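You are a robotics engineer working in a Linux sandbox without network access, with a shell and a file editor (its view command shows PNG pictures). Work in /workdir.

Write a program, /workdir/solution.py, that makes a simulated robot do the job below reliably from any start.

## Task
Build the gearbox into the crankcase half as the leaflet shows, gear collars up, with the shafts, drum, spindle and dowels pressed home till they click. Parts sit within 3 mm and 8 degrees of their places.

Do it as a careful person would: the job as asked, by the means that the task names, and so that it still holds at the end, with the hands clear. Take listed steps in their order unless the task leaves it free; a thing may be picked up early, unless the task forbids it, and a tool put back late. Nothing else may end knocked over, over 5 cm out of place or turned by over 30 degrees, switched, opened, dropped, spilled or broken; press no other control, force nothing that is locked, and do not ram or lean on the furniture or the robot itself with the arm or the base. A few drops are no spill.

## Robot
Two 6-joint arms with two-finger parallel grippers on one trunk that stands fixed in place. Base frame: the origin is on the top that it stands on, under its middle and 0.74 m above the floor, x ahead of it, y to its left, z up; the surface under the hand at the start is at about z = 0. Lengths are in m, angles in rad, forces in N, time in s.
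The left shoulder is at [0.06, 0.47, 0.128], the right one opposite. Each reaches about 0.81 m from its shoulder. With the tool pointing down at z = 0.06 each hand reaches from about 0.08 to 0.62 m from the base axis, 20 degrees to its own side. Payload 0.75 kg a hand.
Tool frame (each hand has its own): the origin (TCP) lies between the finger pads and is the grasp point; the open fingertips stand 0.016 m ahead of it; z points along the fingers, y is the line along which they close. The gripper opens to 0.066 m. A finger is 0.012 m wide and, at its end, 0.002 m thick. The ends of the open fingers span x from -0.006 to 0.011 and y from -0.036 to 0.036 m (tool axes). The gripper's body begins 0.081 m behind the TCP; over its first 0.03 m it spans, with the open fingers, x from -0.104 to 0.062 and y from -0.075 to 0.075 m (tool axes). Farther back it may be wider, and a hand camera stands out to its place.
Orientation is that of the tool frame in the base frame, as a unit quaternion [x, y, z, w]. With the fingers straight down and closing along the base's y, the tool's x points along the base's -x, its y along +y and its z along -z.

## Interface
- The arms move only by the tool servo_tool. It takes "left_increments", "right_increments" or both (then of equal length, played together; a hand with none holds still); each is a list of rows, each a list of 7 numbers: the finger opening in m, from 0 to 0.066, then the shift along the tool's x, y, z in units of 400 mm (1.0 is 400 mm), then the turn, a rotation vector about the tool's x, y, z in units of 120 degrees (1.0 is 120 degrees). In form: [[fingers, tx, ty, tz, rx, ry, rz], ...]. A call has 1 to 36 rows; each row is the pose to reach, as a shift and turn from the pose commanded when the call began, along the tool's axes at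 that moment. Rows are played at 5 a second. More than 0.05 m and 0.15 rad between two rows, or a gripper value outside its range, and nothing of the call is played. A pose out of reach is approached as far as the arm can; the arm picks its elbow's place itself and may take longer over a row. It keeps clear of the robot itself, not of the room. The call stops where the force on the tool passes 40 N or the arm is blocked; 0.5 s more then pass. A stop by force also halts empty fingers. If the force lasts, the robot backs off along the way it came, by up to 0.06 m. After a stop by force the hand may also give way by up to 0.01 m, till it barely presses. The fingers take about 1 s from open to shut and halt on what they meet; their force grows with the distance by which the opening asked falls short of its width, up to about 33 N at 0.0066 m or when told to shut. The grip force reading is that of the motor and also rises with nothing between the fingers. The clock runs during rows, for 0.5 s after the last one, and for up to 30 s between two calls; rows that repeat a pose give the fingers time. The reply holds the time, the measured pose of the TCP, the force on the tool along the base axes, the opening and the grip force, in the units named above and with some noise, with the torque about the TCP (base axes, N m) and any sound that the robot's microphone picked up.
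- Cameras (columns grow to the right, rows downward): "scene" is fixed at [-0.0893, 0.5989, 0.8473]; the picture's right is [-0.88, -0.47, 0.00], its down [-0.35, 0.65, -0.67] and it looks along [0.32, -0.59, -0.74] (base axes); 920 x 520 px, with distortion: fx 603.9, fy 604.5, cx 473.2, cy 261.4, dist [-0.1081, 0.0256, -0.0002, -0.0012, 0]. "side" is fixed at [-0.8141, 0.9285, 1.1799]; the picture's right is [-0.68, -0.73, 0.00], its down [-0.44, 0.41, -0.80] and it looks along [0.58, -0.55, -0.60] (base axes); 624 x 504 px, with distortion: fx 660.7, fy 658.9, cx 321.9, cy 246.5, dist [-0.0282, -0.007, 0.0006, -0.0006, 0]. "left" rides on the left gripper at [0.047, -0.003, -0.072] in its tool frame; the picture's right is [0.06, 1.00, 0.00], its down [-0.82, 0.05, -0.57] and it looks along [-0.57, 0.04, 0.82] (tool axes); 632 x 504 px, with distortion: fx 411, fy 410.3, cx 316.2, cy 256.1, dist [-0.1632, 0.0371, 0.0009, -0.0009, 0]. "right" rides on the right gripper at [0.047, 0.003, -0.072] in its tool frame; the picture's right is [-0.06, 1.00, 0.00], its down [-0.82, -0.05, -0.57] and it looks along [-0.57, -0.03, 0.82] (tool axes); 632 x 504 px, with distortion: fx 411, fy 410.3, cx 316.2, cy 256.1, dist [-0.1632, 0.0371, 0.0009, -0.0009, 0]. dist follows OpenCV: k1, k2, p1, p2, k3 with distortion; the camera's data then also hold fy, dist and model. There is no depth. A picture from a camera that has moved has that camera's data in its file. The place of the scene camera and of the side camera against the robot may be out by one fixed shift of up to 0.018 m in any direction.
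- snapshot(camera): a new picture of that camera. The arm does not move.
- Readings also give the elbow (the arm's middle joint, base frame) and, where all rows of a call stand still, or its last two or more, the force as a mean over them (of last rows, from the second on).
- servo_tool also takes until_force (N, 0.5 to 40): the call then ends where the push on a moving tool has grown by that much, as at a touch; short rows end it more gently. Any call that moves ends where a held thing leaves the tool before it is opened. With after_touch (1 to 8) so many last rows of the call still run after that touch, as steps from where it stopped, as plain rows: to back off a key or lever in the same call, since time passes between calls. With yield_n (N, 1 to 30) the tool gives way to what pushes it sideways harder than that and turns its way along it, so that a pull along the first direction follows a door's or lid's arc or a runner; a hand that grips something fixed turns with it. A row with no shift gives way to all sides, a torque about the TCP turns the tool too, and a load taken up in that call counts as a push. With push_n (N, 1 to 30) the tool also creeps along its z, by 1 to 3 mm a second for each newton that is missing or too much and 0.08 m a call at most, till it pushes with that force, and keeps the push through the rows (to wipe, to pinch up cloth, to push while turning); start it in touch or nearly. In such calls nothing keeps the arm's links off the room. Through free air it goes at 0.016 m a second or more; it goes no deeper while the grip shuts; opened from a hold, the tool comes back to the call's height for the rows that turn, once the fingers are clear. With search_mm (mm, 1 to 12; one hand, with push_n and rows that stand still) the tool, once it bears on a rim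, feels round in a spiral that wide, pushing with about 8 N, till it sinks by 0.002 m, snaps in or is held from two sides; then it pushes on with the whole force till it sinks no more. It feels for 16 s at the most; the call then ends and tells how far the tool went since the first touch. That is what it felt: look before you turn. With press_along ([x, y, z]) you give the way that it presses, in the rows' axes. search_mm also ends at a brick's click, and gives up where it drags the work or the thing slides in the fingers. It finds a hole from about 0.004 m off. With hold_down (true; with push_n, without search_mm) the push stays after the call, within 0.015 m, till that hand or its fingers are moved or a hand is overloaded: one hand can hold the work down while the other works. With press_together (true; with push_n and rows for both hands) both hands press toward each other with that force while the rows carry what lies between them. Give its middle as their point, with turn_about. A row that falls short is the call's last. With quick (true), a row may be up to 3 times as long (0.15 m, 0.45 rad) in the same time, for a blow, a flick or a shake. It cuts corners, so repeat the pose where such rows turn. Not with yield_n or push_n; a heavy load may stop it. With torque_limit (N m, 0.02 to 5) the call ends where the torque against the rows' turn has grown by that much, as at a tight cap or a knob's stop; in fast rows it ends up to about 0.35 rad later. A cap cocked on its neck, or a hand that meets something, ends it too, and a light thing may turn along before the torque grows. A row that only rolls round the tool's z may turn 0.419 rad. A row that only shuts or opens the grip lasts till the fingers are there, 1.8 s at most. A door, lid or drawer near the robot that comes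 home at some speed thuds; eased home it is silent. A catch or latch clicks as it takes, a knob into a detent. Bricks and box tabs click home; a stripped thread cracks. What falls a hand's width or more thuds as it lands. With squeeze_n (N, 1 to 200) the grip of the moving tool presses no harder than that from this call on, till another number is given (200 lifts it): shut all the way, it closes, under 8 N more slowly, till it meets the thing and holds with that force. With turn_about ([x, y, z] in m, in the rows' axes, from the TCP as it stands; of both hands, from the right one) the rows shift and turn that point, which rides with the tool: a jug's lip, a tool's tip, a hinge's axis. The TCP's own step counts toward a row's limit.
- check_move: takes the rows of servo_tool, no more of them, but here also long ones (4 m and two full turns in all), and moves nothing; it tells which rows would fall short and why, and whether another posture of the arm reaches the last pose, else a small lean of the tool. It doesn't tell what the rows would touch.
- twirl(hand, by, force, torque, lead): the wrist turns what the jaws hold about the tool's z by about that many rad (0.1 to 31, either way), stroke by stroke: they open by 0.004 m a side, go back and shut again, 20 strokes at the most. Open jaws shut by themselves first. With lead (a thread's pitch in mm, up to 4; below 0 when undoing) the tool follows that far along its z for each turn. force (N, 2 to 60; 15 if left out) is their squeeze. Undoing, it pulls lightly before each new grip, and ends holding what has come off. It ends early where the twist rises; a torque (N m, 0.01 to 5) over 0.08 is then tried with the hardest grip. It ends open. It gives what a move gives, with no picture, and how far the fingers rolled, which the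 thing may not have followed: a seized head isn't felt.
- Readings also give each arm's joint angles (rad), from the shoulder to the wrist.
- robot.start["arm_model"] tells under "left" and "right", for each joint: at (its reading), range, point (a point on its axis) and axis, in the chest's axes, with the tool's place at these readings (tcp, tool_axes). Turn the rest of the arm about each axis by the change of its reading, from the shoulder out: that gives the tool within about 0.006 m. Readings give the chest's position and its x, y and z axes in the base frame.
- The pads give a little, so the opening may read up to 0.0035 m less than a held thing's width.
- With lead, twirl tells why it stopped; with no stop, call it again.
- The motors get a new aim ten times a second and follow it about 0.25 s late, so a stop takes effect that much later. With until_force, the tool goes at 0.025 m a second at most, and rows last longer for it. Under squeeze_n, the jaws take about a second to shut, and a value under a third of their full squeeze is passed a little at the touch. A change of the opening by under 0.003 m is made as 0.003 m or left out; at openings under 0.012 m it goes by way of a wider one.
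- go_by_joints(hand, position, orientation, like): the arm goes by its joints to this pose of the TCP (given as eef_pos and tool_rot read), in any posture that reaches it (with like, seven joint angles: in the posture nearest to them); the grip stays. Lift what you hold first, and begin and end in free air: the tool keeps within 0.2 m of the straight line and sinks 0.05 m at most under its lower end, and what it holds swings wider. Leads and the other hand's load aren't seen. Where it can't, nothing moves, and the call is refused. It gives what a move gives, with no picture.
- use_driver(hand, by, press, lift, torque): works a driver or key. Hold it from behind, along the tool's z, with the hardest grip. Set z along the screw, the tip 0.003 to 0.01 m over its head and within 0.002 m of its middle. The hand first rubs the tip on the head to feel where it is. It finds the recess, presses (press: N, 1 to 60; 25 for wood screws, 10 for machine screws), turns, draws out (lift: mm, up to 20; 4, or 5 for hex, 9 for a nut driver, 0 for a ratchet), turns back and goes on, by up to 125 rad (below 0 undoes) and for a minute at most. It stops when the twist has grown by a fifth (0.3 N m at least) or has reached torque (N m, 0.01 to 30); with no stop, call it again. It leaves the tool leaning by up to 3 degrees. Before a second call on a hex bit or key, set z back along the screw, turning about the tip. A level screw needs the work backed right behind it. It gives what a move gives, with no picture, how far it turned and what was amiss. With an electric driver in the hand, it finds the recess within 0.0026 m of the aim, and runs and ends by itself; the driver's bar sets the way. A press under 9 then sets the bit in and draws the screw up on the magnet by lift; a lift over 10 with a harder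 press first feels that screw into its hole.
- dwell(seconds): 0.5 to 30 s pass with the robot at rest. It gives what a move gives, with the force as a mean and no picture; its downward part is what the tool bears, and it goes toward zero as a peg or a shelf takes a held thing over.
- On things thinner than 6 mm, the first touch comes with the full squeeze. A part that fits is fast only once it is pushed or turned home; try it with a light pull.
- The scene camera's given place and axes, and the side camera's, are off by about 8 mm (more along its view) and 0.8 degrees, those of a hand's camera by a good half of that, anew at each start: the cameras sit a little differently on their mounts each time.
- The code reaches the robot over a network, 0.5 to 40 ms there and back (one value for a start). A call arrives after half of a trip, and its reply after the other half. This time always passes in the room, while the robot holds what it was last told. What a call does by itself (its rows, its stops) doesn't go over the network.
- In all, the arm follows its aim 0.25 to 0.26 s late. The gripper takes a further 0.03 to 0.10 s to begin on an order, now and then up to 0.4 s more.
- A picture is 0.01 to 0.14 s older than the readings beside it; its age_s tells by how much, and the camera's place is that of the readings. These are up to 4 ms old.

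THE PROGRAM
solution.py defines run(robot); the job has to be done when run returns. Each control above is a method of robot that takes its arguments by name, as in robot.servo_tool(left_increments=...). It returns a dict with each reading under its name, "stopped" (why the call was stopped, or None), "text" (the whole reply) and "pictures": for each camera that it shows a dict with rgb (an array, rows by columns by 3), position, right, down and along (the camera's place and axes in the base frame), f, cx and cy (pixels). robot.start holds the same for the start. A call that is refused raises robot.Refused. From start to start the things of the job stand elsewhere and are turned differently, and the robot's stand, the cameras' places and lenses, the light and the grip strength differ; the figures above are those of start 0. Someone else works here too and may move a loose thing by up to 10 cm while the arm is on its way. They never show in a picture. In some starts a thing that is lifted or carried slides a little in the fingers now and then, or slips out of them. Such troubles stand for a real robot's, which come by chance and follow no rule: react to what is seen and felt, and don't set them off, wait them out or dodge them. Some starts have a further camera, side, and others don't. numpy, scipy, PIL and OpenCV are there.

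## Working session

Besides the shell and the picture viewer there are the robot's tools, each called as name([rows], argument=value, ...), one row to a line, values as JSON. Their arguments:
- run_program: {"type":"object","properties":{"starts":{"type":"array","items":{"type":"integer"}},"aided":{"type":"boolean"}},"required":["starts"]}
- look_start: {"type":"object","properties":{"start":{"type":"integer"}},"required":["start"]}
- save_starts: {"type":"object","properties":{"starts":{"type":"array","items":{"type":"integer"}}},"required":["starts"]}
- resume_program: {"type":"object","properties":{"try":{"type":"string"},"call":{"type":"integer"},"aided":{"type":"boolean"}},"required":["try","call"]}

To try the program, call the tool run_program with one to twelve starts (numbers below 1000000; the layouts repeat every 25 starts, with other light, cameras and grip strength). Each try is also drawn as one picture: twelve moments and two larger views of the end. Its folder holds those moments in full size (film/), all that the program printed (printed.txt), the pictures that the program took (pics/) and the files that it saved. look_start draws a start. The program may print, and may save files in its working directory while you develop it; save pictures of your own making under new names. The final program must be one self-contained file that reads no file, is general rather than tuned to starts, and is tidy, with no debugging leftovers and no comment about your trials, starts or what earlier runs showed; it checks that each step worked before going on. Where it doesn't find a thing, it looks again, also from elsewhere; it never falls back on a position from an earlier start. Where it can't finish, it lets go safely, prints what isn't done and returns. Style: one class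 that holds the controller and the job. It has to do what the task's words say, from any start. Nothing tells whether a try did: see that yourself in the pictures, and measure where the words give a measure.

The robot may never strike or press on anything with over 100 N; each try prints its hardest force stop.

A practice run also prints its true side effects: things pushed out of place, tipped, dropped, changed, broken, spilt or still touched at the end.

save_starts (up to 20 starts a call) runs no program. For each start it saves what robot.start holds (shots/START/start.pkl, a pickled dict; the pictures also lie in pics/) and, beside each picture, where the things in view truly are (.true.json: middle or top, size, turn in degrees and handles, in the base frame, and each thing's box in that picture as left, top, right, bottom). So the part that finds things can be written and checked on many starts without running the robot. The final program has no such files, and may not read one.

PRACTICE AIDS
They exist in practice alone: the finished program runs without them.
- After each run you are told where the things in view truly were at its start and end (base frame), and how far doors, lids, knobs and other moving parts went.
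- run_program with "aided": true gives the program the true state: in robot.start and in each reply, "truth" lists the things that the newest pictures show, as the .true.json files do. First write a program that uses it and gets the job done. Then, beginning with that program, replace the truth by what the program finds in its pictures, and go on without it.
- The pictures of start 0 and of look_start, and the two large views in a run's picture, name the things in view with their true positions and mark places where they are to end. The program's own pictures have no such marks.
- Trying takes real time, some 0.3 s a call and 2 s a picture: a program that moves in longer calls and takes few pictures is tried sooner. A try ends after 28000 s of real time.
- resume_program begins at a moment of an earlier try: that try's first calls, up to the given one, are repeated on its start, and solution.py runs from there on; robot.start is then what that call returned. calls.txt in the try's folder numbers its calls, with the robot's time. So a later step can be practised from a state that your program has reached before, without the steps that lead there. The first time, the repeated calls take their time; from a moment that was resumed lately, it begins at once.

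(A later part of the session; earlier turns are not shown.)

```bash
cd /workdir; sed -n 840,1240p gearbox.py
```

```text
        last, way, poses = self.joints(hand), np.zeros(6), []
        for joints in path:
            moving = abs(joints - last) > 5e-4
            way, last = np.where(moving, np.sign(joints - last), way), np.where(moving, joints, last)
            sag, play = sag_and_play(hand, joints)
            poses.append(arm_chain(hand, joints - sag + way * play + push)[0])
        return self.send(hand, poses, way, **options)

    def slide(self, hand, point, places, speed=2.5, **options):
        """Brings a point of the tool through places nearby by shifts alone, which the arm follows best."""
        joints, lead, way, poses = self.joints(hand), self.lead[hand], np.zeros(6), []
        aim, corners = arm_chain(hand, self.command(hand))[0], np.vstack([carry(self.tool(hand), point), places])
        for target in np.concatenate([np.linspace(start, end, min(int(np.linalg.norm(end - start) / speed) + 2, 30))[1:]
                                      for start, end in zip(corners, corners[1:])]):
            sag, play = sag_and_play(hand, joints)
            for _ in range(25):
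                lead = (arm_joints(hand, aim) + sag - joints + np.pi) % (2 * np.pi) - np.pi
                step = lead - np.clip(lead, -play, play)
                miss = target - carry(self.true_tool(hand, joints + step), point)
                if np.linalg.norm(miss) < 0.1:
                    break
                aim = shift(*0.8 * miss) @ aim
            joints, way = joints + step, np.sign(step)
            poses.append(aim)
        return self.send(hand, poses, way, **options)

    def lower(self, hand, point, bottom):
        """Lowers a point of the tool gently toward a height, until it is held up; gives the height reached.

        The aim only moves straight down, which keeps each joint on its side of its play and the tool on its line.
        """
        aim = height = carry(self.tool(hand), point)[2]
        while aim > bottom + 0.1 and height - aim < 3.8:
            depth = min(aim - bottom, 6.5 - max(height - aim, 0))
            below = self.joints_for(hand, shift(z=-depth) @ self.tool(hand))
            step = (arm_chain(hand, below)[0] - arm_chain(hand, self.joints(hand))[0])[:3, 3]
            start = arm_chain(hand, self.command(hand))[0]
            stopped = self.send(hand, [shift(*share * step) @ start for share in (1 / 3, 2 / 3, 1)], np.zeros(6), touching=True)
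            aim, height = aim - depth, carry(self.tool(hand), point)[2]
            if stopped:
                break
        return height

    def strain(self, hand, point, force):
        """How far the motors must lead for the arm to exert a force at a point."""
        _, points, axes = arm_chain(hand, self.joints(hand) + self.offsets[hand])
        return np.cross(axes, point - points) @ force / 1000 / JOINT_STIFFNESS

    def follow(self, hand, corners, speed=30.0, **options):
        """Moves through the joint angles given, easing in and out; gives the reason for a stop."""
        corners = np.array([self.joints(hand), *corners])
        dense = np.concatenate([np.linspace(a, b, 6, endpoint=False) for a, b in zip(corners, corners[1:])] + [corners[-1:]])
        poses = [arm_chain(hand, joints)[0] for joints in dense]
        twists = np.array([twist_of(inverse(a) @ b) for a, b in zip(poses, poses[1:])])
        cost = np.maximum(np.linalg.norm(twists[:, :3], axis=1) / speed, np.linalg.norm(twists[:, 3:], axis=1) / 0.11)
        progress = np.r_[0, np.cumsum(cost + 1e-9)]
        count = int(np.ceil(progress[-1] + 2 * min(progress[-1], 1.0)))
        pace = np.minimum(np.minimum(np.arange(1, count + 1), np.arange(count, 0, -1)), 3)
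        marks = np.cumsum(pace) / pace.sum() * progress[-1]
        path = np.array([np.interp(marks, progress, angles) for angles in dense.T]).T
        for piece in np.array_split(path, -(-count // 31)):
            stopped = self.play(hand, piece, **options)
            if stopped:
                return stopped
        return None

    def straight(self, hand, pose, start=None):
        """Joint angles along the straight line to a pose."""
        start = self.tool(hand) if start is None else start
        twist = twist_of(inverse(start) @ pose)
        count = int(max(np.linalg.norm(twist[:3]) / 20, np.linalg.norm(twist[3:]) / 0.15)) + 1
        return [self.joints_for(hand, start @ motion(twist * (k + 1) / count)) for k in range(count)]

    def close_in(self, hand, point, place, tolerance=0.55, leeway=2.5):
        """Comes down on a place in ever shorter steps, until the point of the tool stands over it."""
        for _ in range(8):
            miss = carry(self.tool(hand), point) - place
            if np.hypot(miss[0], miss[1]) < tolerance and abs(miss[2]) < leeway:
                break
            stopped = self.slide(hand, point, place + Z * max(0.0, 0.5 * miss[2] - 0.5), 5)
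            if stopped:
                return stopped
        return None

    def line_up(self, hand, point, place):
        """Comes down steadily until a point of the tool stands a few millimetres straight above a place."""
        for _ in range(9):
            miss = carry(self.tool(hand), point) - place
            if miss[2] < 1.8 or miss[2] < 7 and np.hypot(miss[0], miss[1]) < 0.45:
                break
            self.slide(hand, point, place + Z * min(miss[2] - 1.2, 0.5 * miss[2] + 2.5), 5)

    def set_fingers(self, hand, opening):
        rows = 2 + int(abs(opening - self.width(hand)) / 13)
        self.opening[hand] = opening
        self.reading = self.robot.servo_tool(**{hand + "_increments": [[opening / 1000, 0, 0, 0, 0, 0, 0]] * rows})

    # ------------------------------------------------------------ calibration

    def viewpoint(self, hand, target, distance, attitude, above=0.25):
        """The tool pose from which the target shows `above` the picture's middle, clear of the fingers."""
        camera = attitude @ self.mount[hand]
        line = unit(camera[:3, 2] - above * camera[:3, 1])
        return shift(*(np.asarray(target) - distance * line - camera[:3, 3])) @ attitude

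    def sight_case(self, view):
        rough = find_seals(view)
        fitted = None if rough is None else fit_case(view, rough)
        if fitted is not None:
            covariance = fitted[1] + np.diag([0.1, 0.1, 0.1, 4e-4, 4e-4, 4e-4]) ** 2
            self.sightings.append(Record(hand=view.hand, joints=view.joints, seen=inverse(view.camera) @ fitted[0],
                                         weight=np.linalg.cholesky(np.linalg.inv(covariance)).T))
        return fitted is not None

    def calibrate(self):
        """Looks at the case from several sides with each hand, then solves for the arms' errors."""
        target, views = np.array([350.0, -55.0, 40.0]), []
        for hand in ("right", "left"):
            self.park(OTHER[hand])
            for roll, lean, distance in ((0, 15, 270), (-50, 15, 230), (-100, 25, 220), (0, 35, 250),
                                         (50, 15, 230), (100, 25, 220), (170, 25, 230), (0, 5, 200)):
                bearing = np.arctan2(*(target - SHOULDER[hand])[1::-1])
                attitude = turn(Z * bearing) @ turn(-Y * lean * DEG) @ pointing_down(roll * DEG)
                pose = within_reach(hand, self.viewpoint(hand, target, distance, attitude))
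                self.follow(hand, [self.joints_for(hand, pose)])
                views.append(self.look(hand))
                if self.sight_case(views[-1]) and len(self.sightings) == 1:
                    target = carry(views[-1].camera @ self.sightings[0].seen, [10, -10, 40])
        self.solve_calibration()
        for view in views:
            view.tool = self.true_tool(view.hand, view.joints)
            view.camera = view.tool @ self.mount[view.hand]
        return views

    def solve_calibration(self):
        """Finds the joint offsets, the camera mounts and the case's pose that explain all sightings."""
        spread = np.r_[np.full(6, 0.03), np.full(3, 4.0), np.full(3, 0.005)]
        spread = np.r_[spread, spread, 100.0, 100.0, 0.3, 0.3]

        def unpack(values):
            values = values * spread
            arms = {hand: (values[k:k + 6], CAMERA_MOUNT[hand] @ motion(values[k + 6:k + 12]))
                    for hand, k in zip(SIDE, (0, 12))}
            return arms, shift(350 + values[24], values[25], values[26]) @ turn(Z * values[27])

        def misfit(values):
            arms, case = unpack(values)
            errors = [s.weight @ twist_of(inverse(self.true_tool(s.hand, s.joints, arms[s.hand][0])
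                                                  @ arms[s.hand][1] @ s.seen) @ case) for s in self.sightings]
            return np.concatenate([*errors, values])

        fit = least_squares(misfit, least_squares(misfit, np.zeros(28), max_nfev=6).x, loss="soft_l1", f_scale=2, max_nfev=15)
        arms, self.case = unpack(fit.x)
        for hand, (offsets, mount) in arms.items():
            self.offsets[hand], self.mount[hand] = offsets, mount
        return fit

    # ------------------------------------------------------------ planning

    def gaps(self, points, leave_out=None):
        """The distance from the points to the table and to each thing near them."""
        gaps = [points[:, 2].min()]
        low, high = points.min(0), points.max(0)
        for thing in (*self.fixtures, *self.racks.values(), *self.clutter, *self.parts):
            if thing is leave_out or thing is self.held or thing.pose is None:
                continue
            solids = np.asarray(thing.solids)
            centres = carry(thing.pose, np.c_[solids[:, :2], solids[:, 6:].mean(1)])
            extents = np.linalg.norm(np.c_[solids[:, 3:5] + solids[:, 5:6], (solids[:, 7] - solids[:, 6]) / 2], axis=1)
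            near = np.linalg.norm(np.clip(centres, low, high) - centres, axis=1) < extents + 20
            if near.any():
                close = (abs(points - centres[near].mean(0)) < np.ptp(centres[near], axis=0) + extents[near].max() + 20).all(1)
                if close.any():
                    gaps.append(distances(solids[near], carry(inverse(thing.pose), points[close])).min())
        return np.array(gaps)

    def stance_cost(self, hand, pose, opening, rise, part=None):
        """How awkward it is to bring the hand straight down to a pose from `rise` above; inf if it can't."""
        joints, raised = self.joints_for(hand, pose), self.joints_for(hand, shift(z=rise) @ pose)
        margin = min(joint_margin(joints), joint_margin(raised))
        if margin < 0.04 or abs(joints - raised).max() > 1.0:
            return np.inf
        points = carry(pose, hand_skin(opening))
        floor = points[-len(HAND_BODY):, 2].min()
        if floor < 2 or points[:, 2].min() < 0.5:
            return np.inf
        gaps = np.r_[floor, self.gaps(points, part)[1:]]
        if gaps.min() < 0.4:
            return np.inf
        stretch, lean = 0.9 / (joints[2] - 0.2), np.arccos(min(1.0, -pose[2, 2]))
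        return ((4 / gaps) ** 1.5).sum() + 0.15 / margin + stretch ** 3 + 1.5 * lean ** 2 + 0.1 * joints[3] ** 2

    def picks(self, part, pose):
        """The holds on a part at a pose that the arms can reach."""
        shape, origin, axis, rolls = part.model, pose[:3, 3], pose[:3, 2], (0,)
        headings, leans = np.arange(0, 360, 10) * DEG, np.arange(-50, 51, 10) * DEG
        if abs(axis[2]) < 0.7:
            lengthwise, leans = np.arctan2(axis[1], axis[0]) + np.array([0, np.pi]), np.arange(-70, 71, 5) * DEG
            spans = {"drum": [(52, -5, 9, 30, lengthwise), (40, -4, 9, 30, lengthwise), (40, 7.5, 15, 56, lengthwise + np.pi / 2)],
                     "dowel": [(21, -3.7, 3.7, 10, lengthwise), (12, -3.7, 3.7, 24, lengthwise + np.pi / 2)],
                     "strainer": [(27, -1.5, 2.5, 36, lengthwise)], "shaft": [(shape.height - 22, -5, 5, 15, lengthwise)]}
            rolls = (0, -12, 12, -24, 24) if shape.kind == "drum" else rolls
        else:
            square = np.arctan2(pose[1, 0], pose[0, 0]) + np.array([0, np.pi])
            leans = leans[leans > 15 * DEG] if shape.kind == "shaft" else leans
            spans = {"gear": [(5, -3.5, 5, 2 * shape.radius, headings)], "fork": [(11, -5.5, 5, 16, headings)],
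                     "washer": [(1, -3.5 if origin[2] > 12 else -0.4, 3.5, 26, headings)], "shaft": [(shape.height - 44, -9, 9, 15, headings)],
                     "drum": [(58, -8, 8, 30, headings)], "dowel": [(20, -5, 4, 10, headings)],
                     "strainer": [(29, -5, 5, 5, square), (29, -5, 5, 36, square + np.pi / 2)]}
        picks = []
        for along, low, high, width, headings in spans[shape.kind]:
            x, y, z = origin + along * axis
            for heading, lean in product(headings, leans):
                grip = inverse(pose) @ pinch_pose(x, y, max(z + low, 0.6), z + high, pointing_down(heading, lean))
                picks += [Record(hand=hand, pose=rolled, grip=grip, width=width, opening=min(66, width + 12))
                          for rolled in (pose @ turn(Z * roll * DEG) for roll in rolls) for hand in SIDE
                          if joint_margin(self.joints_for(hand, rolled @ grip)) > 0.04]
        return picks

    def pick_cost(self, part, pick):
        tool = pick.pose @ pick.grip
        return self.stance_cost(pick.hand, tool, pick.opening, 40, part) + 20 * tool[2, 1] ** 2

    def best_release(self, part, pick, goal):
        """The cheapest pose in which to let go of a part that is held like this, after its cost."""
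        best = np.inf, None
        sight = unit((pick.grip @ self.mount[pick.hand])[:3, 3])
        blindness = 0.0 if goal.entry is None else 25 * max(0.0, 0.6 - sight[2])
        for drop in goal.drops:
            for spin in np.arange(goal.spins) * 2 * np.pi / goal.spins:
                pose = shift(z=drop) @ goal.pose @ turn(Z * spin)
                tool = pose @ pick.grip
                key = pick.hand, *np.round(tool[:3].ravel() * np.tile([20, 20, 20, 0.5], 3)).astype(int)
                if key not in goal.known:
                    goal.known[key] = self.stance_cost(pick.hand, tool, min(66, pick.width + 7), goal.above - pose[2, 3], part)
                best = min(best, (goal.known[key] + 0.5 * (drop - goal.drops[0]), pose), key=lambda option: option[0])
            if best[0] < 6:
                break
        return best[0] + blindness, best[1]

    def plan(self, part, poses, goal):
        """The cheapest way to take a part at one of these poses and bring it straight down to its goal."""
        best = Record(cost=np.inf)
        for pick in (pick for pose in poses for pick in self.picks(part, pose)):
            key = pick.hand, *np.round(pick.grip[:3].ravel(), 2)
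            if key not in goal.known:
                goal.known[key] = self.best_release(part, pick, goal)[0]
            pick.cost, pick.goal = goal.known[key], goal
            if pick.cost < best.cost:
                pick.cost += self.pick_cost(part, pick)
                best = min(best, pick, key=lambda option: option.cost)
        return best

    def free_places(self, near):
        """Places on the bench with room round them that both hands reach, the nearest first."""
        things = [*self.fixtures, *self.racks.values(), *(part for part in self.parts if part.pose is not None and part.pose is not near)]
        room = cv2.distanceTransform(np.uint8(WORK_AREA & ~footprint(things + self.clutter)), cv2.DIST_L2, 3)[::20, ::20] * CELL
        places = GRID[::20, ::20]
        cost = np.linalg.norm(places - near[:3, 3], axis=-1) / 4 + np.linalg.norm(places - [220, 0, 0], axis=-1) / 2 - 2 * np.minimum(room, 90)
        return places[room > 45][np.argsort(cost[room > 45])]

    def plan_relay(self, part, goal):
        """The cheapest way to lay a part down elsewhere so that it can be taken to its goal from there."""
        picks = sorted(((self.pick_cost(part, pick), pick) for pick in self.picks(part, part.pose)), key=lambda option: option[0])
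        best, rest = Record(cost=np.inf), levelled(part.model, part.pose)
        for place in self.free_places(part.pose)[:30:2]:
            for angle in np.arange(0, 360, 20) * DEG:
                stop = Record(pose=shift(*place) @ turn(Z * angle) @ rest, drops=(0.5,), spins=1, entry=None, above=50, known={})
                cost, pick = min(((cost + self.best_release(part, pick, stop)[0], pick) for cost, pick in picks[:10]),
                                 key=lambda option: option[0], default=(np.inf, None))
                if cost < best.cost - 3:
                    cost += self.plan(part, self.either_end(part, stop.pose), goal).cost
                if cost < best.cost - 3:
                    best = Record(**vars(pick), cost=cost, goal=stop)
            if best.cost < 14:
                break
        return best

    def plan_turn_over(self, part, goal):
        """The cheapest way to draw a dowel that is in head first, and lay it so that it can go in the other way round."""
        shape, best = part.model, Record(cost=np.inf)
        hole, swap = Record(**{**vars(goal), "drops": (1,), "known": {}}), end_for_end(shape, np.eye(4))
        for place in self.free_places(part.pose)[:30:2]:
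            for angle in np.arange(0, 360, 30) * DEG:
                rest = shift(*place) @ turn(Z * angle) @ resting_poses(shape)[0]
                out = self.plan(part, [rest @ swap], hole)
                cost = out.cost + (self.plan(part, [rest], goal).cost if out.cost < best.cost else 0)
                if cost < best.cost:
                    pose = shift(z=-1) @ self.best_release(part, out, hole)[1] @ swap
                    best = Record(**{**vars(out), "cost": cost, "pose": pose, "grip": swap @ shift(z=1) @ out.grip,
                                     "goal": Record(pose=rest, entry=None)})
            if best.cost < 22:
                break
        return best

    def either_end(self, part, pose):
        """The poses that a part may have, given that a dowel's two ends look alike."""
        if part.model.kind == "dowel" and not part.ends_known:
            return [pose, end_for_end(part.model, pose)]
        return [pose]

    def plan_stage(self, part, stage):
        goal = Record(pose=self.case @ shift(*stage.place, stage.seat) @ turn(Z * stage.yaw), drops=stage.drops,
                      spins={"fork": 1, "strainer": 2}.get(part.model.kind, 36), entry=stage.entry,
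                      above=max(stage.entry + 8, 112), known={})
        if part.pose[2, 2] < -0.7:
            return self.plan_turn_over(part, goal)
        direct = self.plan(part, self.either_end(part, part.pose), goal)
        if direct.cost > 15 and part.pose[2, 3] < 30 and (part.pose[2, 2] < 0.7 or part.model.kind in ("gear", "fork")):
            relay = self.plan_relay(part, goal)
            if relay.cost + 8 < direct.cost:
                return relay
        return direct

    def route(self, hand, goal):
        """Joint angles up from where the hand is, across at the lowest safe height, and down to the goal."""
        start, points = self.tool(hand), hand_skin(self.width(hand))[::2]
        if self.held is not None and self.held.hand == hand:
            points = np.r_[points, carry(inverse(self.held.grip), self.held.model.skin)]

        def level(pose, height):
            return within_reach(hand, shift(z=height - pose[2, 3]) @ pose)

        routes = []
        for height in np.arange(max(start[2, 3], goal[2, 3]), 345, 20):
            first, last = self.joints_for(hand, level(start, height)), self.joints_for(hand, level(goal, height))
            count = int(abs((last - first) * [40, 25, 20, 8, 12, 8]).max()) + 2
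            across = [level(self.true_tool(hand, joints), height) for joints in np.linspace(first, last, count)]
            path = [self.joints_for(hand, pose) for pose in
                    [level(start, z) for z in np.arange(start[2, 3], height, 20)[1:]] + across
                    + [level(goal, z) for z in np.arange(goal[2, 3], height, 20)[::-1]]]
            if min(map(joint_margin, path)) < 0 or abs(np.diff(path, axis=0)).max() > 1.0:
                continue
            room = min(self.gaps(carry(pose, points)).min() for pose in across)
            routes.append((min(room, 14), -height, path))
            if room >= 14:
                break
        if not routes:
            return [self.joints_for(hand, goal)]
        return max(routes, key=lambda route: route[:2])[2]

    def travel(self, hand, goal):
        return self.follow(hand, self.route(hand, goal))

    def park(self, hand):
        self.travel(hand, shift(280, -400 * SIDE[hand], 250) @ pointing_down(15 * DEG * SIDE[hand]))

    def glide(self, hand, pose, speed=8.0, **options):
        return self.follow(hand, self.straight(hand, pose), speed, **options)

    def make_way(self, hand):
        """Parks the other hand, unless it is parked."""
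        if np.linalg.norm(self.tool(OTHER[hand])[:3, 3] - [280, 400 * SIDE[hand], 250]) > 25:
            self.park(OTHER[hand])

    # ------------------------------------------------------------ searching

    def look_down(self, x, y, distance=310):
        """A picture of a place on the table, from as nearly overhead as a hand gets with ease."""
        options = []
        for hand in SIDE:
            now = self.joints(hand)
            for heading in np.arange(0, 360, 30) * DEG:
                for lean in np.array([-45, -32, -20, -8, 5, 18]) * DEG:
                    pose = self.viewpoint(hand, (x, y, 0), distance, pointing_down(heading, lean))
                    cost = ((lean + 20 * DEG) / 0.2) ** 2 + 0.4 * abs(self.joints_for(hand, pose) - now).sum()
                    options.append((cost + 0.01 * y * SIDE[hand], hand, pose))
        best = np.inf, None, None
        for cost, hand, pose in sorted(options, key=lambda option: option[0]):
            if cost < best[0]:
                best = min(best, (cost + self.stance_cost(hand, pose, 66, 0), hand, pose), key=lambda option: option[0])
        if best[1] is None:
            return None
        _, hand, pose = best
        self.make_way(hand)
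        self.opening[hand] = 66
        self.travel(hand, pose)
        return self.look(hand)

    def on_plate(self, points, margin=0.0):
        local = carry(inverse(self.case), points)[..., :2]
        return ((local > PLATE[0] - margin) & (local < PLATE[2] + margin)).all(-1)

    def in_case(self, shape, pose):
        return distances(CASE[1:], carry(inverse(self.case) @ pose, shape.middle) * [1, 1, 0] + Z * 10) < 2

    def find_surroundings(self, shares):
        """Adds the case, the leaflet behind it and the walls at the bench's end to the fixtures."""
        bench = carry(inverse(self.case), GRID[shares[BENCH] > 0.6])
        back, right = np.percentile(bench[:, 0], 99.9), np.percentile(bench[:, 1], 0.1)
        self.fixtures += [Record(pose=self.case, solids=CASE),
                          Record(pose=self.case, solids=[block((back + 50, -900), (back + 50, 900), 100, 0, 900),
                                                         block((-900, right - 50), (900, right - 50), 100, 0, 900)])]
        ahead = carry(inverse(self.case), GRID)[..., 0] > PLATE[2, 0]
        sheet = carry(inverse(self.case), max(patches(ahead & (shares[BENCH] < 0.2) & shares[BENCH:].any(0), 60), key=len))
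        front = sheet[:, 0].min()
        sides = np.sort(sheet[sheet[:, 0] < front + 40, 1])[[0, -1]]
        self.fixtures.append(Record(pose=self.case @ shift(front - 3, sides.mean()) @ turn(Y * 25 * DEG),
                                    solids=[block((0, 0), (250, 0), np.ptp(sides) + 8, 0, 320)]))

    def find_racks(self, views):
```

```bash
cd /workdir; sed -n 1240,1625p gearbox.py
```

```text
    def find_racks(self, views):
        """Finds the wooden racks that these views show whole, and the parts that stand in them."""
        shares = chart(views, RACK_TOP - 1)
        wood = cv2.morphologyEx(np.uint8((shares[BROWN] > 0.3) & (shares[BENCH] < 0.35)), cv2.MORPH_CLOSE, np.ones((7, 7)))
        for patch in patches(wood, 22):
            centre, angle, length, width = bounding_box(patch)
            for index, rack in enumerate(RACKS):
                if abs(length - rack.length) > 14 or abs(width - rack.width) > 12:
                    continue
                board = [block((-rack.length / 2, 0), (rack.length / 2, 0), rack.width, 0, RACK_TOP)]
                shape = model("rack", BROWN, board, [rectangle(rack.length, rack.width, 0, RACK_TOP)])
                pose, ways = shift(*centre) @ turn(Z * angle), []
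                pose, _ = fit_part(best_views(views, centre, length / 2, 3), shape, pose,
                                   freedoms(pose, pose, (2, 2, 0), (0, 0, 1.5)))
                for way in (pose, pose @ turn(Z * np.pi)):
                    fits = [(name, *fit_part(best_views(views, carry(way @ slot, MODELS[name].middle), 35), MODELS[name], way @ slot,
                                             freedoms(way @ slot, way, (1.5, 1.5, 0), (0, 0, 0)))) for name, slot in rack.slots]
                    ways.append((sum(fit[2] for fit in fits), way, fits))
                _, pose, fits = max(ways, key=lambda way: way[0])
                self.racks[index] = Record(pose=pose, solids=board + rack.ribs)
                for name, pose, found in fits:
                    if found > 0.28:
                        self.note({name: (1 + found, pose)})

    def resting_freedom(self, shape, pose, reach):
        """How a resting part may differ from its pose; across the plate's edge it may also be tilted."""
        points = carry(pose, shape.skin)
        propped = self.on_plate(points, 2).any() and not self.on_plate(points, -12).all()
        return freedoms(pose, shift(*carry(pose, shape.middle)), (reach, reach, 3 * propped), (5 * propped, 5 * propped, 5))

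    def identify(self, views, spot, names):
        """What may lie near a spot: for the likeliest of the parts named, a score and a pose."""
        views = best_views(views, spot, 36, 3)
        colours = tints_at(views[0], spot + GRID[:16, :16] - GRID[8, 8])
        floor, guesses, readings = shift(*spot[:2], PLATE_TOP * self.on_plate(spot, 10)), [], {}
        for name in names:
            shape = MODELS[name]
            if np.mean(colours == shape.colour) > 0.08:
                guesses.append((*max((match_silhouette(views[0], shape, floor @ pose, 20) for pose in resting_poses(shape)),
                                     key=lambda match: match[0]), name))
        for fit, pose, name in sorted(guesses, key=lambda guess: -guess[0])[:3]:
            shape = MODELS[name]
            if fit > 0.33:
                open_views = [view for view in views if match_silhouette(view, shape, pose, 8)[0] > 0.75 * fit] or views
                pose, found = fit_part(open_views, shape, pose, self.resting_freedom(shape, pose, 1.5))
                fit = np.mean([match_silhouette(view, shape, pose, 1)[0] for view in open_views])
                score = fit + found + (0.7 * teeth_fit(open_views, shape, pose) - 0.55 if shape.kind == "gear" else 0)
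                if score > 0.85 and found > 0.25 and not self.in_case(shape, pose):
                    readings[name] = score, drum_by_grooves(open_views, pose) if shape.kind == "drum" else pose
        return readings

    def note(self, readings):
        """Keeps what may lie at a place, unless something surer is noted there."""
        name, (score, pose) = max(readings.items(), key=lambda item: item[1][0])
        find = Record(readings=readings, score=score, centre=carry(pose, MODELS[name].middle), reach=min(np.ptp(MODELS[name].skin, axis=0)[:2].max(), 30))
        rivals = [other for other in self.finds if np.linalg.norm(other.centre - find.centre) < (other.reach + find.reach) / 2.3]
        if all(other.score < score for other in rivals):
            self.finds = [other for other in self.finds if not any(other is rival for rival in rivals)] + [find]
        return find

    def remember(self, part, pose):
        """Notes where a part is known to be."""
        self.finds = [find for find in self.finds if find is not part.find]
        part.find, part.built = self.note({part.name: (3.0, pose)}), False
        self.share_out()

    def share_out(self):
        """Gives each part that isn't built in the find that suits it best, or none."""
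        parts = [part for part in self.parts if not part.built and part is not self.held]
        scores = np.array([[find.readings.get(part.name, (0,))[0] + 0.001 * (find is part.find) for find in self.finds]
                           + [0.01] * len(parts) for part in parts])
        for part, column in zip(parts, linear_sum_assignment(scores, maximize=True)[1] if parts else ()):
            part.find = self.finds[column] if column < len(self.finds) else None
            part.pose = part.find.readings[part.name][1] if part.find else None
        known = [*self.fixtures, *self.racks.values(), *(part for part in self.parts if part.pose is not None)]
        strange = cv2.blur(np.float32(self.filled & ~widened(footprint(known), 22)), (8, 8))[::8, ::8] > 0.4
        self.clutter = [Record(pose=np.eye(4), solids=[disc(11, 0, 40, x, y) for x, y, _ in GRID[::8, ::8][strange]])] * bool(strange.any())

    def take_stock(self, views, shares):
        """Notes the racks and the loose parts that these views show; gives the spots where something lies."""
        clear = ~widened(~shares[BENCH:].any(0), 14)
        bare = shares[BENCH] + shares[RED] * self.on_plate(GRID, 3)
        self.filled, self.unchecked = self.filled & (bare < 0.5), self.unchecked & ~clear
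        self.finds = [find for find in self.finds if find.centre[2] > 28 or bare[cells_near(find.centre, 12)].mean() < 0.9]
        self.find_racks(views)
        self.share_out()
        fixed = widened(footprint([*self.fixtures[:1], Record(pose=self.case, solids=CASE[1:]), *self.fixtures[2:], *self.racks.values()]), 5)
        density = cv2.GaussianBlur(np.float32((1 - bare) * (shares[BENCH:].any(0) & ~fixed)), (0, 0), 3)
        peaks = (density == cv2.dilate(density, np.ones((11, 11)))) & (density > 0.27) & clear & WORK_AREA
        names = {part.name for part in self.parts if not part.built and (part.pose is None or part.pose[2, 2] < 0.7 or part.pose[2, 3] < 3)}
        spots = []
        for spot in GRID[peaks][np.argsort(-density[peaks])]:
            if all(np.linalg.norm(spot - other) > 16 for other in spots):
                spots.append(spot)
                readings = self.identify(views, spot, sorted(names))
                if readings:
                    self.note(readings)
        self.share_out()
        return spots

    def survey(self, views):
        """Maps the bench from the views given and from a round of views from above."""
        self.fixtures.append(Record(pose=np.eye(4), solids=[block((100, 0), (700, 0), 900, 0, 115)]))
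        self.fixtures.append(Record(pose=self.case @ shift(170, 0) @ turn(Y * 25 * DEG), solids=[block((0, 0), (250, 0), 500, 0, 320)]))
        views = views + [view for view in (self.look_down(*place) for place in SURVEY) if view]
        del self.fixtures[1:]
        self.map_bench(views)

    def map_bench(self, views):
        shares = chart(views, 3.5 + PLATE_TOP * self.on_plate(GRID))
        self.find_surroundings(shares)
        self.filled, self.unchecked = shares[BENCH:].any(0) & (shares[BENCH] < 0.35) & WORK_AREA, WORK_AREA
        for spot in self.take_stock(views, shares):
            if all(np.linalg.norm((find.centre - spot)[:2]) > 30 for find in self.finds):
                self.unchecked = self.unchecked | cells_near(spot, 25)

    def search(self, missing, near):
        """Looks over the unchecked places, those near a point first, and then anew over the whole bench."""
        for distance in (250, 290, 220):
            while missing():
                self.unchecked = self.unchecked & ~footprint(self.fixtures[:1] + self.fixtures[2:])
                interest = cv2.GaussianBlur(np.float32(self.unchecked), (0, 0), 14)
                interest *= self.unchecked / (1 + (np.linalg.norm(GRID - near, axis=-1) / 200) ** 2)
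                if interest.max() < 0.004:
                    break
                place = GRID[np.unravel_index(interest.argmax(), interest.shape)]
                self.unchecked = self.unchecked & ~cells_near(place, 35)
                view = self.look_down(*place[:2], distance)
                if view:
                    self.take_stock([view], chart([view], 3.5 + PLATE_TOP * self.on_plate(GRID)))
            if not missing():
                return True
            self.unchecked = WORK_AREA
        return False

    # ------------------------------------------------------------ handling

    def forget(self, part):
        """Gives up a part's place, so that it is looked for around there."""
        self.finds = [find for find in self.finds if find is not part.find]
        self.last_seen = carry(part.pose, part.model.middle) * [1, 1, 0]
        part.built = part.ends_known = False
        self.unchecked = self.unchecked | (cells_near(self.last_seen, 130) & WORK_AREA)
        self.share_out()

    def refit_resting(self, view, part, reach):
        """Measures anew where a part rests; gives how far off that was, or inf if it isn't there."""
        shape, before = part.model, part.pose
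        freedom = np.r_[self.resting_freedom(shape, before, reach), freedoms(before, np.eye(4), (0, 0, 1.0), (0, 0, 0))]
        pose, found = fit_part([view], shape, before, freedom)
        if found < 0.25:
            return np.inf
        part.pose = pose
        part.find.readings = {part.name: (2.0, pose)}
        return np.linalg.norm(carry(pose, shape.middle) - carry(before, shape.middle))

    def refit_held(self, view, part):
        """Measures anew how a part sits in the fingers, and looks farther afield if it has slid."""
        pose, pads, fits = view.tool @ inverse(part.grip), view.tool @ shift(z=10), []
        for slack in (1, 4):
            fits.append(fit_part([view], part.model, pose, freedoms(pose, pads, (1.2 * slack, 0.4, 1.2 * slack), (0.5, 3 * slack, 0.5))))
            if fits[0][1] > 0.8 * part.clarity:
                break
        pose, part.clarity = max(fits[0], (fits[-1][0], 0.85 * fits[-1][1]), key=lambda fit: fit[1])
        if part.clarity > 0.22:
            part.grip = inverse(pose) @ view.tool
        return part.clarity > 0.22

    def drift(self, view, place):
        """How far a place in the case lies, by this picture, from where the calibration has it."""
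        assembly = Record(body=[solid for solid in CASE if solid[5] > 0 and solid[7] != 54], profiles=list(CASE_RINGS))
        for part in self.parts:
            if part.built:
                x, y, z = carry(inverse(self.case), part.pose[:3, 3])
                assembly.body += [disc(radius, bottom + z, top + z, x, y) for *_, radius, bottom, top in part.solids if radius]
                assembly.profiles += [(line + (x, y), top + z, top + z) for line, bottom, top in part.model.profiles if bottom == top]
        hidden = finger_mask(view).astype(np.uint8)
        for points in self.held.model.corners if self.held else ():
            hull = project(view, carry(view.tool @ inverse(self.held.grip), points * [1.15, 1.15, 1]))
            cv2.fillConvexPoly(hidden, cv2.convexHull(hull.astype(np.int32)), 1)
        view = Record(**{**vars(view), "edges": np.where(hidden, 0, edge_field(view)), "hidden": hidden > 0})
        pose, found = fit_part([view], assembly, self.case, freedoms(self.case, shift(*place), (1.0, 1.0, 0.6), (0.12, 0.12, 0.15)))
        return (carry(pose @ inverse(self.case), place) - place) * (found > 0.25)

    def pick(self, part, plan):
        """Takes a part and lifts it clear; tells whether it is in the fingers."""
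        hand, pads, part.pose = plan.hand, Z * 10, plan.pose
        self.make_way(hand)
        self.opening[hand] = max(plan.opening, 50)
        self.travel(hand, shift(z=42) @ part.pose @ plan.grip)
        moved = self.refit_resting(self.look(hand), part, 3.5)
        if moved < np.inf:
            self.glide(hand, shift(z=17) @ part.pose @ plan.grip)
            moved = self.refit_resting(self.look(hand), part, 1.5)
        self.opening[hand] = plan.opening
        if moved < 4 and not self.close_in(hand, pads, carry(part.pose @ plan.grip, pads), 0.7, 1.2):
            self.set_fingers(hand, 0)
        if not -4 < self.width(hand) - plan.width < 2:
            self.set_fingers(hand, plan.opening)
            self.glide(hand, shift(z=40) @ self.tool(hand))
            if moved == np.inf or not self.in_case(part.model, part.pose):
                self.forget(part)
            return False
        part.hand, part.grip, part.width, part.clarity = hand, inverse(part.pose) @ self.tool(hand), self.width(hand), 0.5
        self.held, self.finds = part, [find for find in self.finds if find is not part.find]
        self.glide(hand, shift(z=25) @ self.tool(hand), 6)
        self.refit_held(self.look(hand), part)
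        return True

    def let_go(self, part, pose):
        """Opens the fingers on a part that is to end at this pose, and draws them off it."""
        hand = part.hand
        self.set_fingers(hand, min(66, part.width + 8))
        part.pose, self.held = pose, None
        self.glide(hand, shift(z=22) @ self.tool(hand))

    def rise(self, hand, height):
        """Raises the fingertips to a height, if they are below it."""
        lowest = carry(self.tool(hand), hand_skin(self.width(hand)))[:, 2].min()
        if lowest < height - 2:
            self.glide(hand, within_reach(hand, shift(z=height - lowest) @ self.tool(hand)), 16)

    def lay_down(self, part, pose):
        """Sets the held part down where it rests at this pose."""
        hand, middle = part.hand, part.model.middle
        self.travel(hand, shift(z=25) @ pose @ part.grip)
        self.refit_held(self.look(hand), part)
        self.glide(hand, shift(z=14) @ pose @ part.grip, 5)
        point, place = carry(inverse(part.grip), middle), carry(pose, middle)
        self.line_up(hand, point, place + Z * max(0.0, RACK_TOP - pose[2, 3]) * (part.model.kind == "shaft"))
        self.lower(hand, point, place[2] - 0.5)
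        self.let_go(part, pose)
        self.rise(hand, pose[2, 3] + part.model.height + 30)
        self.remember(part, pose)

    def insert(self, part, goal):
        """Brings the held part over its place and feels it in; gives the pose that it is to end in, or None."""
        hand, (_, release) = part.hand, self.best_release(part, part, goal)
        if release is None:
            return None
        mouth, misses = shift(z=goal.entry - release[2, 3]) @ release, []
        self.travel(hand, shift(z=35) @ mouth @ part.grip)
        self.refit_held(self.look(hand), part)
        for _ in range(14):
            self.glide(hand, shift(z=15) @ mouth @ part.grip, 5)
            view = self.look(hand)
            self.refit_held(view, part)
            foot, place = inverse(part.grip)[:3, 3], mouth[:3, 3] + self.drift(view, mouth[:3, 3])
            self.line_up(hand, foot, place + likeliest_offset(misses, unit(place - view.camera[:3, 3])))
            start = carry(self.tool(hand), foot)
            depth = place[2] - self.lower(hand, foot, place[2] + release[2, 3] - goal.entry - 1)
            if depth > min(LEAST_DEPTH[part.model.kind], goal.entry - release[2, 3] - 2):
                part.drop = goal.entry - depth - goal.pose[2, 3]
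                return shift(z=goal.pose[2, 3] - release[2, 3]) @ release
            misses.append((start + carry(self.tool(hand), foot)) / 2 - place)
            self.glide(hand, shift(z=depth + 22) @ self.tool(hand), 6)
        return None

    def bear_down(self, hand, point):
        """Presses down with a point of the tool, harder and harder, until there is a click; tells whether there was."""
        start, clicked = self.tool(hand), False
        for force in (7, 14, 20, 25, 30):
            travel = carry(self.tool(hand), point) - carry(start, point)
            if (clicked or self.reading["stopped"] or self.reading[hand + "_wrist_force"][2] > 31
                    or np.hypot(travel[0], travel[1]) > 4 or travel[2] < -10):
                break
            rest = self.joints_for(hand, shift(z=travel[2]) @ start)
            self.play(hand, [rest] * 2, hold=2, touching=True, push=self.strain(hand, carry(start, point), -Z * force))
            clicked = "heard: snap" in self.reading["text"]
        self.play(hand, [self.joints(hand)], touching=True)
        return clicked

    def press_home(self, part):
        """Presses on a part's top with the shut fingertips until it clicks; tells whether it did."""
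        top, tip = carry(part.pose, Z * (part.model.height + 2)), np.array([2.5, 0, 16])
        stances = [(hand, shift(*top) @ pointing_down(heading * DEG, lean * DEG) @ shift(*-tip))
                   for lean in (0, 8, -8, 15, -15, 25) for heading in range(0, 360, 15) for hand in SIDE]
        hand, stance = min(stances, key=lambda option: self.stance_cost(*option, 0, 30, part) + 2 * (option[0] != part.hand))
        self.make_way(hand)
        self.opening[hand] = 0
        for _ in range(2):
            self.travel(hand, shift(z=20) @ stance)
            aim = top + self.drift(self.look(hand), top)
            self.line_up(hand, tip, aim + Z * 3)
            self.lower(hand, tip, aim[2] - 2)
            clicked = self.bear_down(hand, tip)
            bore = carry(self.tool(hand), tip) - aim
            self.rise(hand, top[2] + 30)
            if clicked or np.hypot(bore[0], bore[1]) < 2.5 and abs(bore[2]) < 3:
                break
        self.rise(hand, 145)
        return clicked

    def find_on_post(self, view, part):
        """Where a picture shows a part, at its place or hung up above it; None if it doesn't."""
        seat, fits = shift(*self.drift(view, part.pose[:3, 3])) @ part.pose, []
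        for height in np.arange(0, part.drop + 5, 3):
            pose = shift(z=height) @ seat
            fits.append(fit_part([view], part.model, pose, freedoms(pose, pose, (0.3, 0.3, 0.8), (0.5 + height / 3,) * 2 + (3,))))
            if fits[0][1] > 0.4:
                break
        pose, found = max(fits[0], *((pose, found - 0.08) for pose, found in fits), key=lambda fit: fit[1])
        return part.pose @ inverse(seat) @ pose if found > 0.22 else None

    # ------------------------------------------------------------ the job

    def deliver(self, part, goal):
        """Brings the held part to its goal in the case; tells whether it is home."""
        hand, origin, pressed = part.hand, part.pose, part.model.kind in PRESSED
        seat = self.insert(part, goal)
        if seat is None:
            self.lay_down(part, origin)
            return False
        clicked = part.model.kind in ("shaft", "drum") and part.drop < 4 and self.bear_down(hand, inverse(part.grip)[:3, 3])
        self.let_go(part, seat)
        seen = seat if clicked else self.find_on_post(self.look(hand), part)
        self.rise(hand, 145)
        if seen is None:
            view = self.look_down(*seat[:2, 3], 260)
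            seen = view and self.find_on_post(view, part)
        if pressed and not clicked and seen is not None:
            clicked = self.press_home(part)
        if clicked or not pressed and seen is not None and seen[2, 3] < seat[2, 3] + 2.5:
            part.built = True
        elif seen is None:
            self.forget(part)
        else:
            part.ends_known = True
            self.remember(part, end_for_end(part.model, seat) if part.model.kind == "dowel" else seen)
        return part.built

    def recover(self):
        """Frees the hand from which a part has slipped, and notes where to look for the part."""
        part, self.held = self.held, None
        hand, tool = part.hand, self.tool(part.hand)
        part.pose = tool @ inverse(part.grip)
        if self.width(hand) > 1.5:
            self.held, part.width = part, 0.0
            drop = shift(*self.free_places(tool)[0]) @ shift(*-part.pose[:3, 3]) @ tool
            self.travel(hand, shift(z=40) @ drop)
            self.lower(hand, Z * 16, 3)
            self.let_go(part, self.tool(hand) @ inverse(part.grip))
        self.rise(hand, 145)
        self.forget(part)

    def build_in(self, stage, part):
        """Does one stage of the leaflet; tells whether it is done."""
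        for _ in range(12):
            if not self.search(lambda: part.pose is None, self.last_seen):
                break
            plan = self.plan_stage(part, stage)
            try:
                if plan.cost == np.inf:
                    self.forget(part)
                elif self.pick(part, plan):
                    if plan.goal.entry is None:
                        self.lay_down(part, plan.goal.pose)
                    elif self.deliver(part, plan.goal):
                        return True
            except InterruptedError:
                self.recover()
        return False

    def run(self):
        try:
            self.survey(self.calibrate())
            self.search(lambda: any(part.pose is None for part in self.parts), self.case[:3, 3] * [1, 1, 0])
            for stage, part in zip(STAGES, self.parts):
                if not self.build_in(stage, part):
                    break
        except self.robot.Refused as refusal:
            print("Stopped:", refusal)
            if self.held:
                self.recover()
        for hand in SIDE:
            self.park(hand)
        missing = [part.name for part in self.parts if not part.built]
        print("Not built in: " + ", ".join(missing) if missing else "The gearbox is built.")


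def run(robot):
    GearboxBuilder(robot).run()
```

run_program(starts=[2,3,6,4])

```text
start 2: the program ran to its end; ended at 560 s after 383 calls; force stops 0; side effects: none; picture: runs/036_start2/film.png
truly, at the start (base frame, m): largest countershaft gear middle [0.177, -0.093, 0.008], turned 113.0 degrees; large countershaft gear middle [0.22, -0.19, 0.008], turned -56.0 degrees; small countershaft gear middle [0.213, -0.34, 0.008], turned -80.0 degrees; smallest countershaft gear middle [0.512, -0.389, 0.007], turned 168.0 degrees; small mainshaft gear middle [0.273, -0.112, 0.008], turned 51.0 degrees; medium mainshaft gear middle [0.276, 0.243, 0.008], turned -151.0 degrees; large mainshaft gear middle [0.229, 0.085, 0.007], turned 102.0 degrees; kick pinion middle [0.587, 0.268, 0.005], turned -76.0 degrees; shift fork middle [0.118, 0.295, 0.008], turned -55.0 degrees; shift fork middle [0.521, 0.005, 0.008], turned -123.0 degrees; thrust washer middle [0.408, -0.262, 0.025], turned -101.0 degrees; thrust washer middle [0.398, -0.317, 0.025], turned -101.0 degrees; oil strainer middle [0.351, -0.317, 0.033], turned -101.0 degrees; mainshaft middle [0.464, 0.343, 0.051], turned -97.0 degrees; countershaft middle [0.458, 0.293, 0.051], turned -97.0 degrees; shift drum middle [0.151, 0.088, 0.015], turned -58.0 degrees
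truly, at the end (base frame, m): largest countershaft gear middle [0.177, -0.093, 0.008], turned 113.0 degrees; large countershaft gear middle [0.22, -0.19, 0.008], turned -56.0 degrees; small countershaft gear middle [0.213, -0.34, 0.008], turned -80.0 degrees; smallest countershaft gear middle [0.512, -0.389, 0.007], turned 168.0 degrees; small mainshaft gear middle [0.273, -0.112, 0.008], turned 51.0 degrees; medium mainshaft gear middle [0.276, 0.243, 0.008], turned -151.0 degrees; large mainshaft gear middle [0.229, 0.085, 0.007], turned 102.0 degrees; kick pinion middle [0.587, 0.268, 0.005], turned -76.0 degrees; shift fork middle [0.118, 0.295, 0.008], turned -55.0 degrees; shift fork middle [0.521, 0.005, 0.008], turned -123.0 degrees; thrust washer middle [0.408, -0.262, 0.025], turned -101.0 degrees; thrust washer middle [0.398, -0.317, 0.025], turned -101.0 degrees; oil strainer middle [0.351, -0.317, 0.033], turned -101.0 degrees; mainshaft middle [0.461, 0.343, 0.051], turned -96.0 degrees; countershaft middle [0.441, 0.281, 0.051], turned -107.0 degrees; shift drum middle [0.151, 0.088, 0.015], turned -58.0 degrees

start 3: the program ran to its end; ended at 548 s after 385 calls; force stops 0; side effects: none; picture: runs/036_start3/film.png
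truly, at the start (base frame, m): largest countershaft gear middle [0.168, -0.218, 0.008], turned 89.0 degrees; large countershaft gear middle [0.612, -0.259, 0.008], turned -4.0 degrees; small countershaft gear middle [0.199, -0.353, 0.008], turned 31.0 degrees; smallest countershaft gear middle [0.359, -0.424, 0.007], turned 67.0 degrees; small mainshaft gear middle [0.602, 0.341, 0.008], turned -12.0 degrees; medium mainshaft gear middle [0.251, 0.0, 0.008], turned 156.0 degrees; large mainshaft gear middle [0.145, 0.223, 0.007], turned -76.0 degrees; kick pinion middle [0.514, 0.103, 0.005], turned 34.0 degrees; shift fork middle [0.234, 0.3, 0.008], turned -140.0 degrees; shift fork middle [0.137, 0.023, 0.008], turned 93.0 degrees; thrust washer middle [0.423, -0.24, 0.025], turned -101.0 degrees; thrust washer middle [0.413, -0.295, 0.025], turned -101.0 degrees; oil strainer middle [0.366, -0.294, 0.033], turned -101.0 degrees; mainshaft middle [0.497, 0.346, 0.051], turned -91.0 degrees; countershaft middle [0.497, 0.296, 0.051], turned -91.0 degrees; shift drum middle [0.377, 0.238, 0.015], turned -48.0 degrees
truly, at the end (base frame, m): largest countershaft gear middle [0.168, -0.218, 0.008], turned 89.0 degrees; large countershaft gear middle [0.612, -0.259, 0.008], turned -4.0 degrees; small countershaft gear middle [0.199, -0.353, 0.008], turned 31.0 degrees; smallest countershaft gear middle [0.359, -0.424, 0.007], turned 67.0 degrees; small mainshaft gear middle [0.602, 0.341, 0.008], turned -12.0 degrees; medium mainshaft gear middle [0.251, 0.0, 0.008], turned 156.0 degrees; large mainshaft gear middle [0.145, 0.223, 0.007], turned -76.0 degrees; kick pinion middle [0.514, 0.103, 0.005], turned 34.0 degrees; shift fork middle [0.234, 0.3, 0.008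], turned -140.0 degrees; shift fork middle [0.137, 0.023, 0.008], turned 93.0 degrees; thrust washer middle [0.423, -0.24, 0.025], turned -101.0 degrees; thrust washer middle [0.413, -0.295, 0.025], turned -101.0 degrees; oil strainer middle [0.366, -0.294, 0.033], turned -101.0 degrees; mainshaft middle [0.497, 0.347, 0.051], turned -92.0 degrees; countershaft middle [0.495, 0.297, 0.051], turned -92.0 degrees; shift drum middle [0.377, 0.238, 0.015], turned -48.0 degrees

start 6: the program ran to its end; ended at 557 s after 404 calls; force stops 0; side effects: none; picture: runs/036_start6/film.png
truly, at the start (base frame, m): largest countershaft gear middle [0.219, -0.204, 0.008], turned 96.0 degrees; large countershaft gear middle [0.105, -0.031, 0.008], turned 88.0 degrees; small countershaft gear middle [0.315, -0.359, 0.008], turned 63.0 degrees; smallest countershaft gear middle [0.568, -0.325, 0.007], turned 1.0 degrees; small mainshaft gear middle [0.219, 0.176, 0.008], turned -155.0 degrees; medium mainshaft gear middle [0.305, 0.198, 0.008], turned -120.0 degrees; large mainshaft gear middle [0.27, 0.315, 0.007], turned -94.0 degrees; kick pinion middle [0.194, 0.253, 0.005], turned 144.0 degrees; shift fork middle [0.163, 0.043, 0.008], turned -90.0 degrees; shift fork middle [0.084, 0.071, 0.008], turned -20.0 degrees; thrust washer middle [0.448, -0.202, 0.025], turned -90.0 degrees; thrust washer middle [0.448, -0.258, 0.025], turned -90.0 degrees; oil strainer middle [0.402, -0.266, 0.033], turned -90.0 degrees; mainshaft middle [0.43, 0.356, 0.051], turned -89.0 degrees; countershaft middle [0.431, 0.306, 0.051], turned -89.0 degrees; shift drum middle [0.421, 0.095, 0.023], turned 141.0 degrees
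truly, at the end (base frame, m): largest countershaft gear middle [0.219, -0.204, 0.008], turned 96.0 degrees; large countershaft gear middle [0.105, -0.031, 0.008], turned 88.0 degrees; small countershaft gear middle [0.315, -0.359, 0.008], turned 63.0 degrees; smallest countershaft gear middle [0.568, -0.325, 0.007], turned 1.0 degrees; small mainshaft gear middle [0.219, 0.176, 0.008], turned -155.0 degrees; medium mainshaft gear middle [0.305, 0.198, 0.008], turned -120.0 degrees; large mainshaft gear middle [0.27, 0.315, 0.007], turned -94.0 degrees; kick pinion middle [0.194, 0.253, 0.005], turned 144.0 degrees; shift fork middle [0.163, 0.043, 0.008], turned -90.0 degrees; shift fork middle [0.084, 0.071, 0.008], turned -20.0 degrees; thrust washer middle [0.448, -0.202, 0.025], turned -90.0 degrees; thrust washer middle [0.448, -0.258, 0.025], turned -90.0 degrees; oil strainer middle [0.402, -0.266, 0.033], turned -90.0 degrees; mainshaft middle [0.43, 0.356, 0.051], turned -89.0 degrees; countershaft middle [0.432, 0.307, 0.051], turned -86.0 degrees; shift drum middle [0.421, 0.095, 0.023], turned 141.0 degrees

start 4: the program ran to its end; ended at 563 s after 380 calls; force stops 0; side effects: none; picture: runs/036_start4/film.png
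truly, at the start (base frame, m): largest countershaft gear middle [0.332, -0.308, 0.008], turned 134.0 degrees; large countershaft gear middle [0.142, -0.192, 0.008], turned 57.0 degrees; small countershaft gear middle [0.223, -0.292, 0.008], turned 37.0 degrees; smallest countershaft gear middle [0.519, -0.453, 0.007], turned -6.0 degrees; small mainshaft gear middle [0.522, 0.003, 0.008], turned -145.0 degrees; medium mainshaft gear middle [0.17, 0.215, 0.008], turned 105.0 degrees; large mainshaft gear middle [0.24, 0.017, 0.007], turned -37.0 degrees; kick pinion middle [0.259, 0.267, 0.005], turned -24.0 degrees; shift fork middle [0.3, 0.142, 0.008], turned -1.0 degrees; shift fork middle [0.592, 0.24, 0.008], turned 145.0 degrees; thrust washer middle [0.523, -0.273, 0.025], turned -100.0 degrees; thrust washer middle [0.513, -0.328, 0.025], turned -100.0 degrees; oil strainer middle [0.466, -0.328, 0.033], turned -100.0 degrees; mainshaft middle [0.513, 0.301, 0.051], turned -108.0 degrees; countershaft middle [0.498, 0.253, 0.051], turned -108.0 degrees; shift drum middle [0.141, -0.021, 0.015], turned 175.0 degrees
truly, at the end (base frame, m): largest countershaft gear middle [0.332, -0.308, 0.008], turned 134.0 degrees; large countershaft gear middle [0.142, -0.192, 0.008], turned 57.0 degrees; small countershaft gear middle [0.223, -0.292, 0.008], turned 37.0 degrees; smallest countershaft gear middle [0.519, -0.453, 0.007], turned -6.0 degrees; small mainshaft gear middle [0.522, 0.003, 0.008], turned -145.0 degrees; medium mainshaft gear middle [0.17, 0.215, 0.008], turned 105.0 degrees; large mainshaft gear middle [0.24, 0.017, 0.007], turned -37.0 degrees; kick pinion middle [0.259, 0.267, 0.005], turned -24.0 degrees; shift fork middle [0.3, 0.142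, 0.008], turned -1.0 degrees; shift fork middle [0.592, 0.24, 0.008], turned 145.0 degrees; thrust washer middle [0.523, -0.273, 0.025], turned -100.0 degrees; thrust washer middle [0.513, -0.328, 0.025], turned -100.0 degrees; oil strainer middle [0.466, -0.328, 0.033], turned -100.0 degrees; mainshaft middle [0.513, 0.301, 0.051], turned -108.0 degrees; countershaft middle [0.498, 0.253, 0.051], turned -108.0 degrees; shift drum middle [0.141, -0.021, 0.015], turned 175.0 degrees
```

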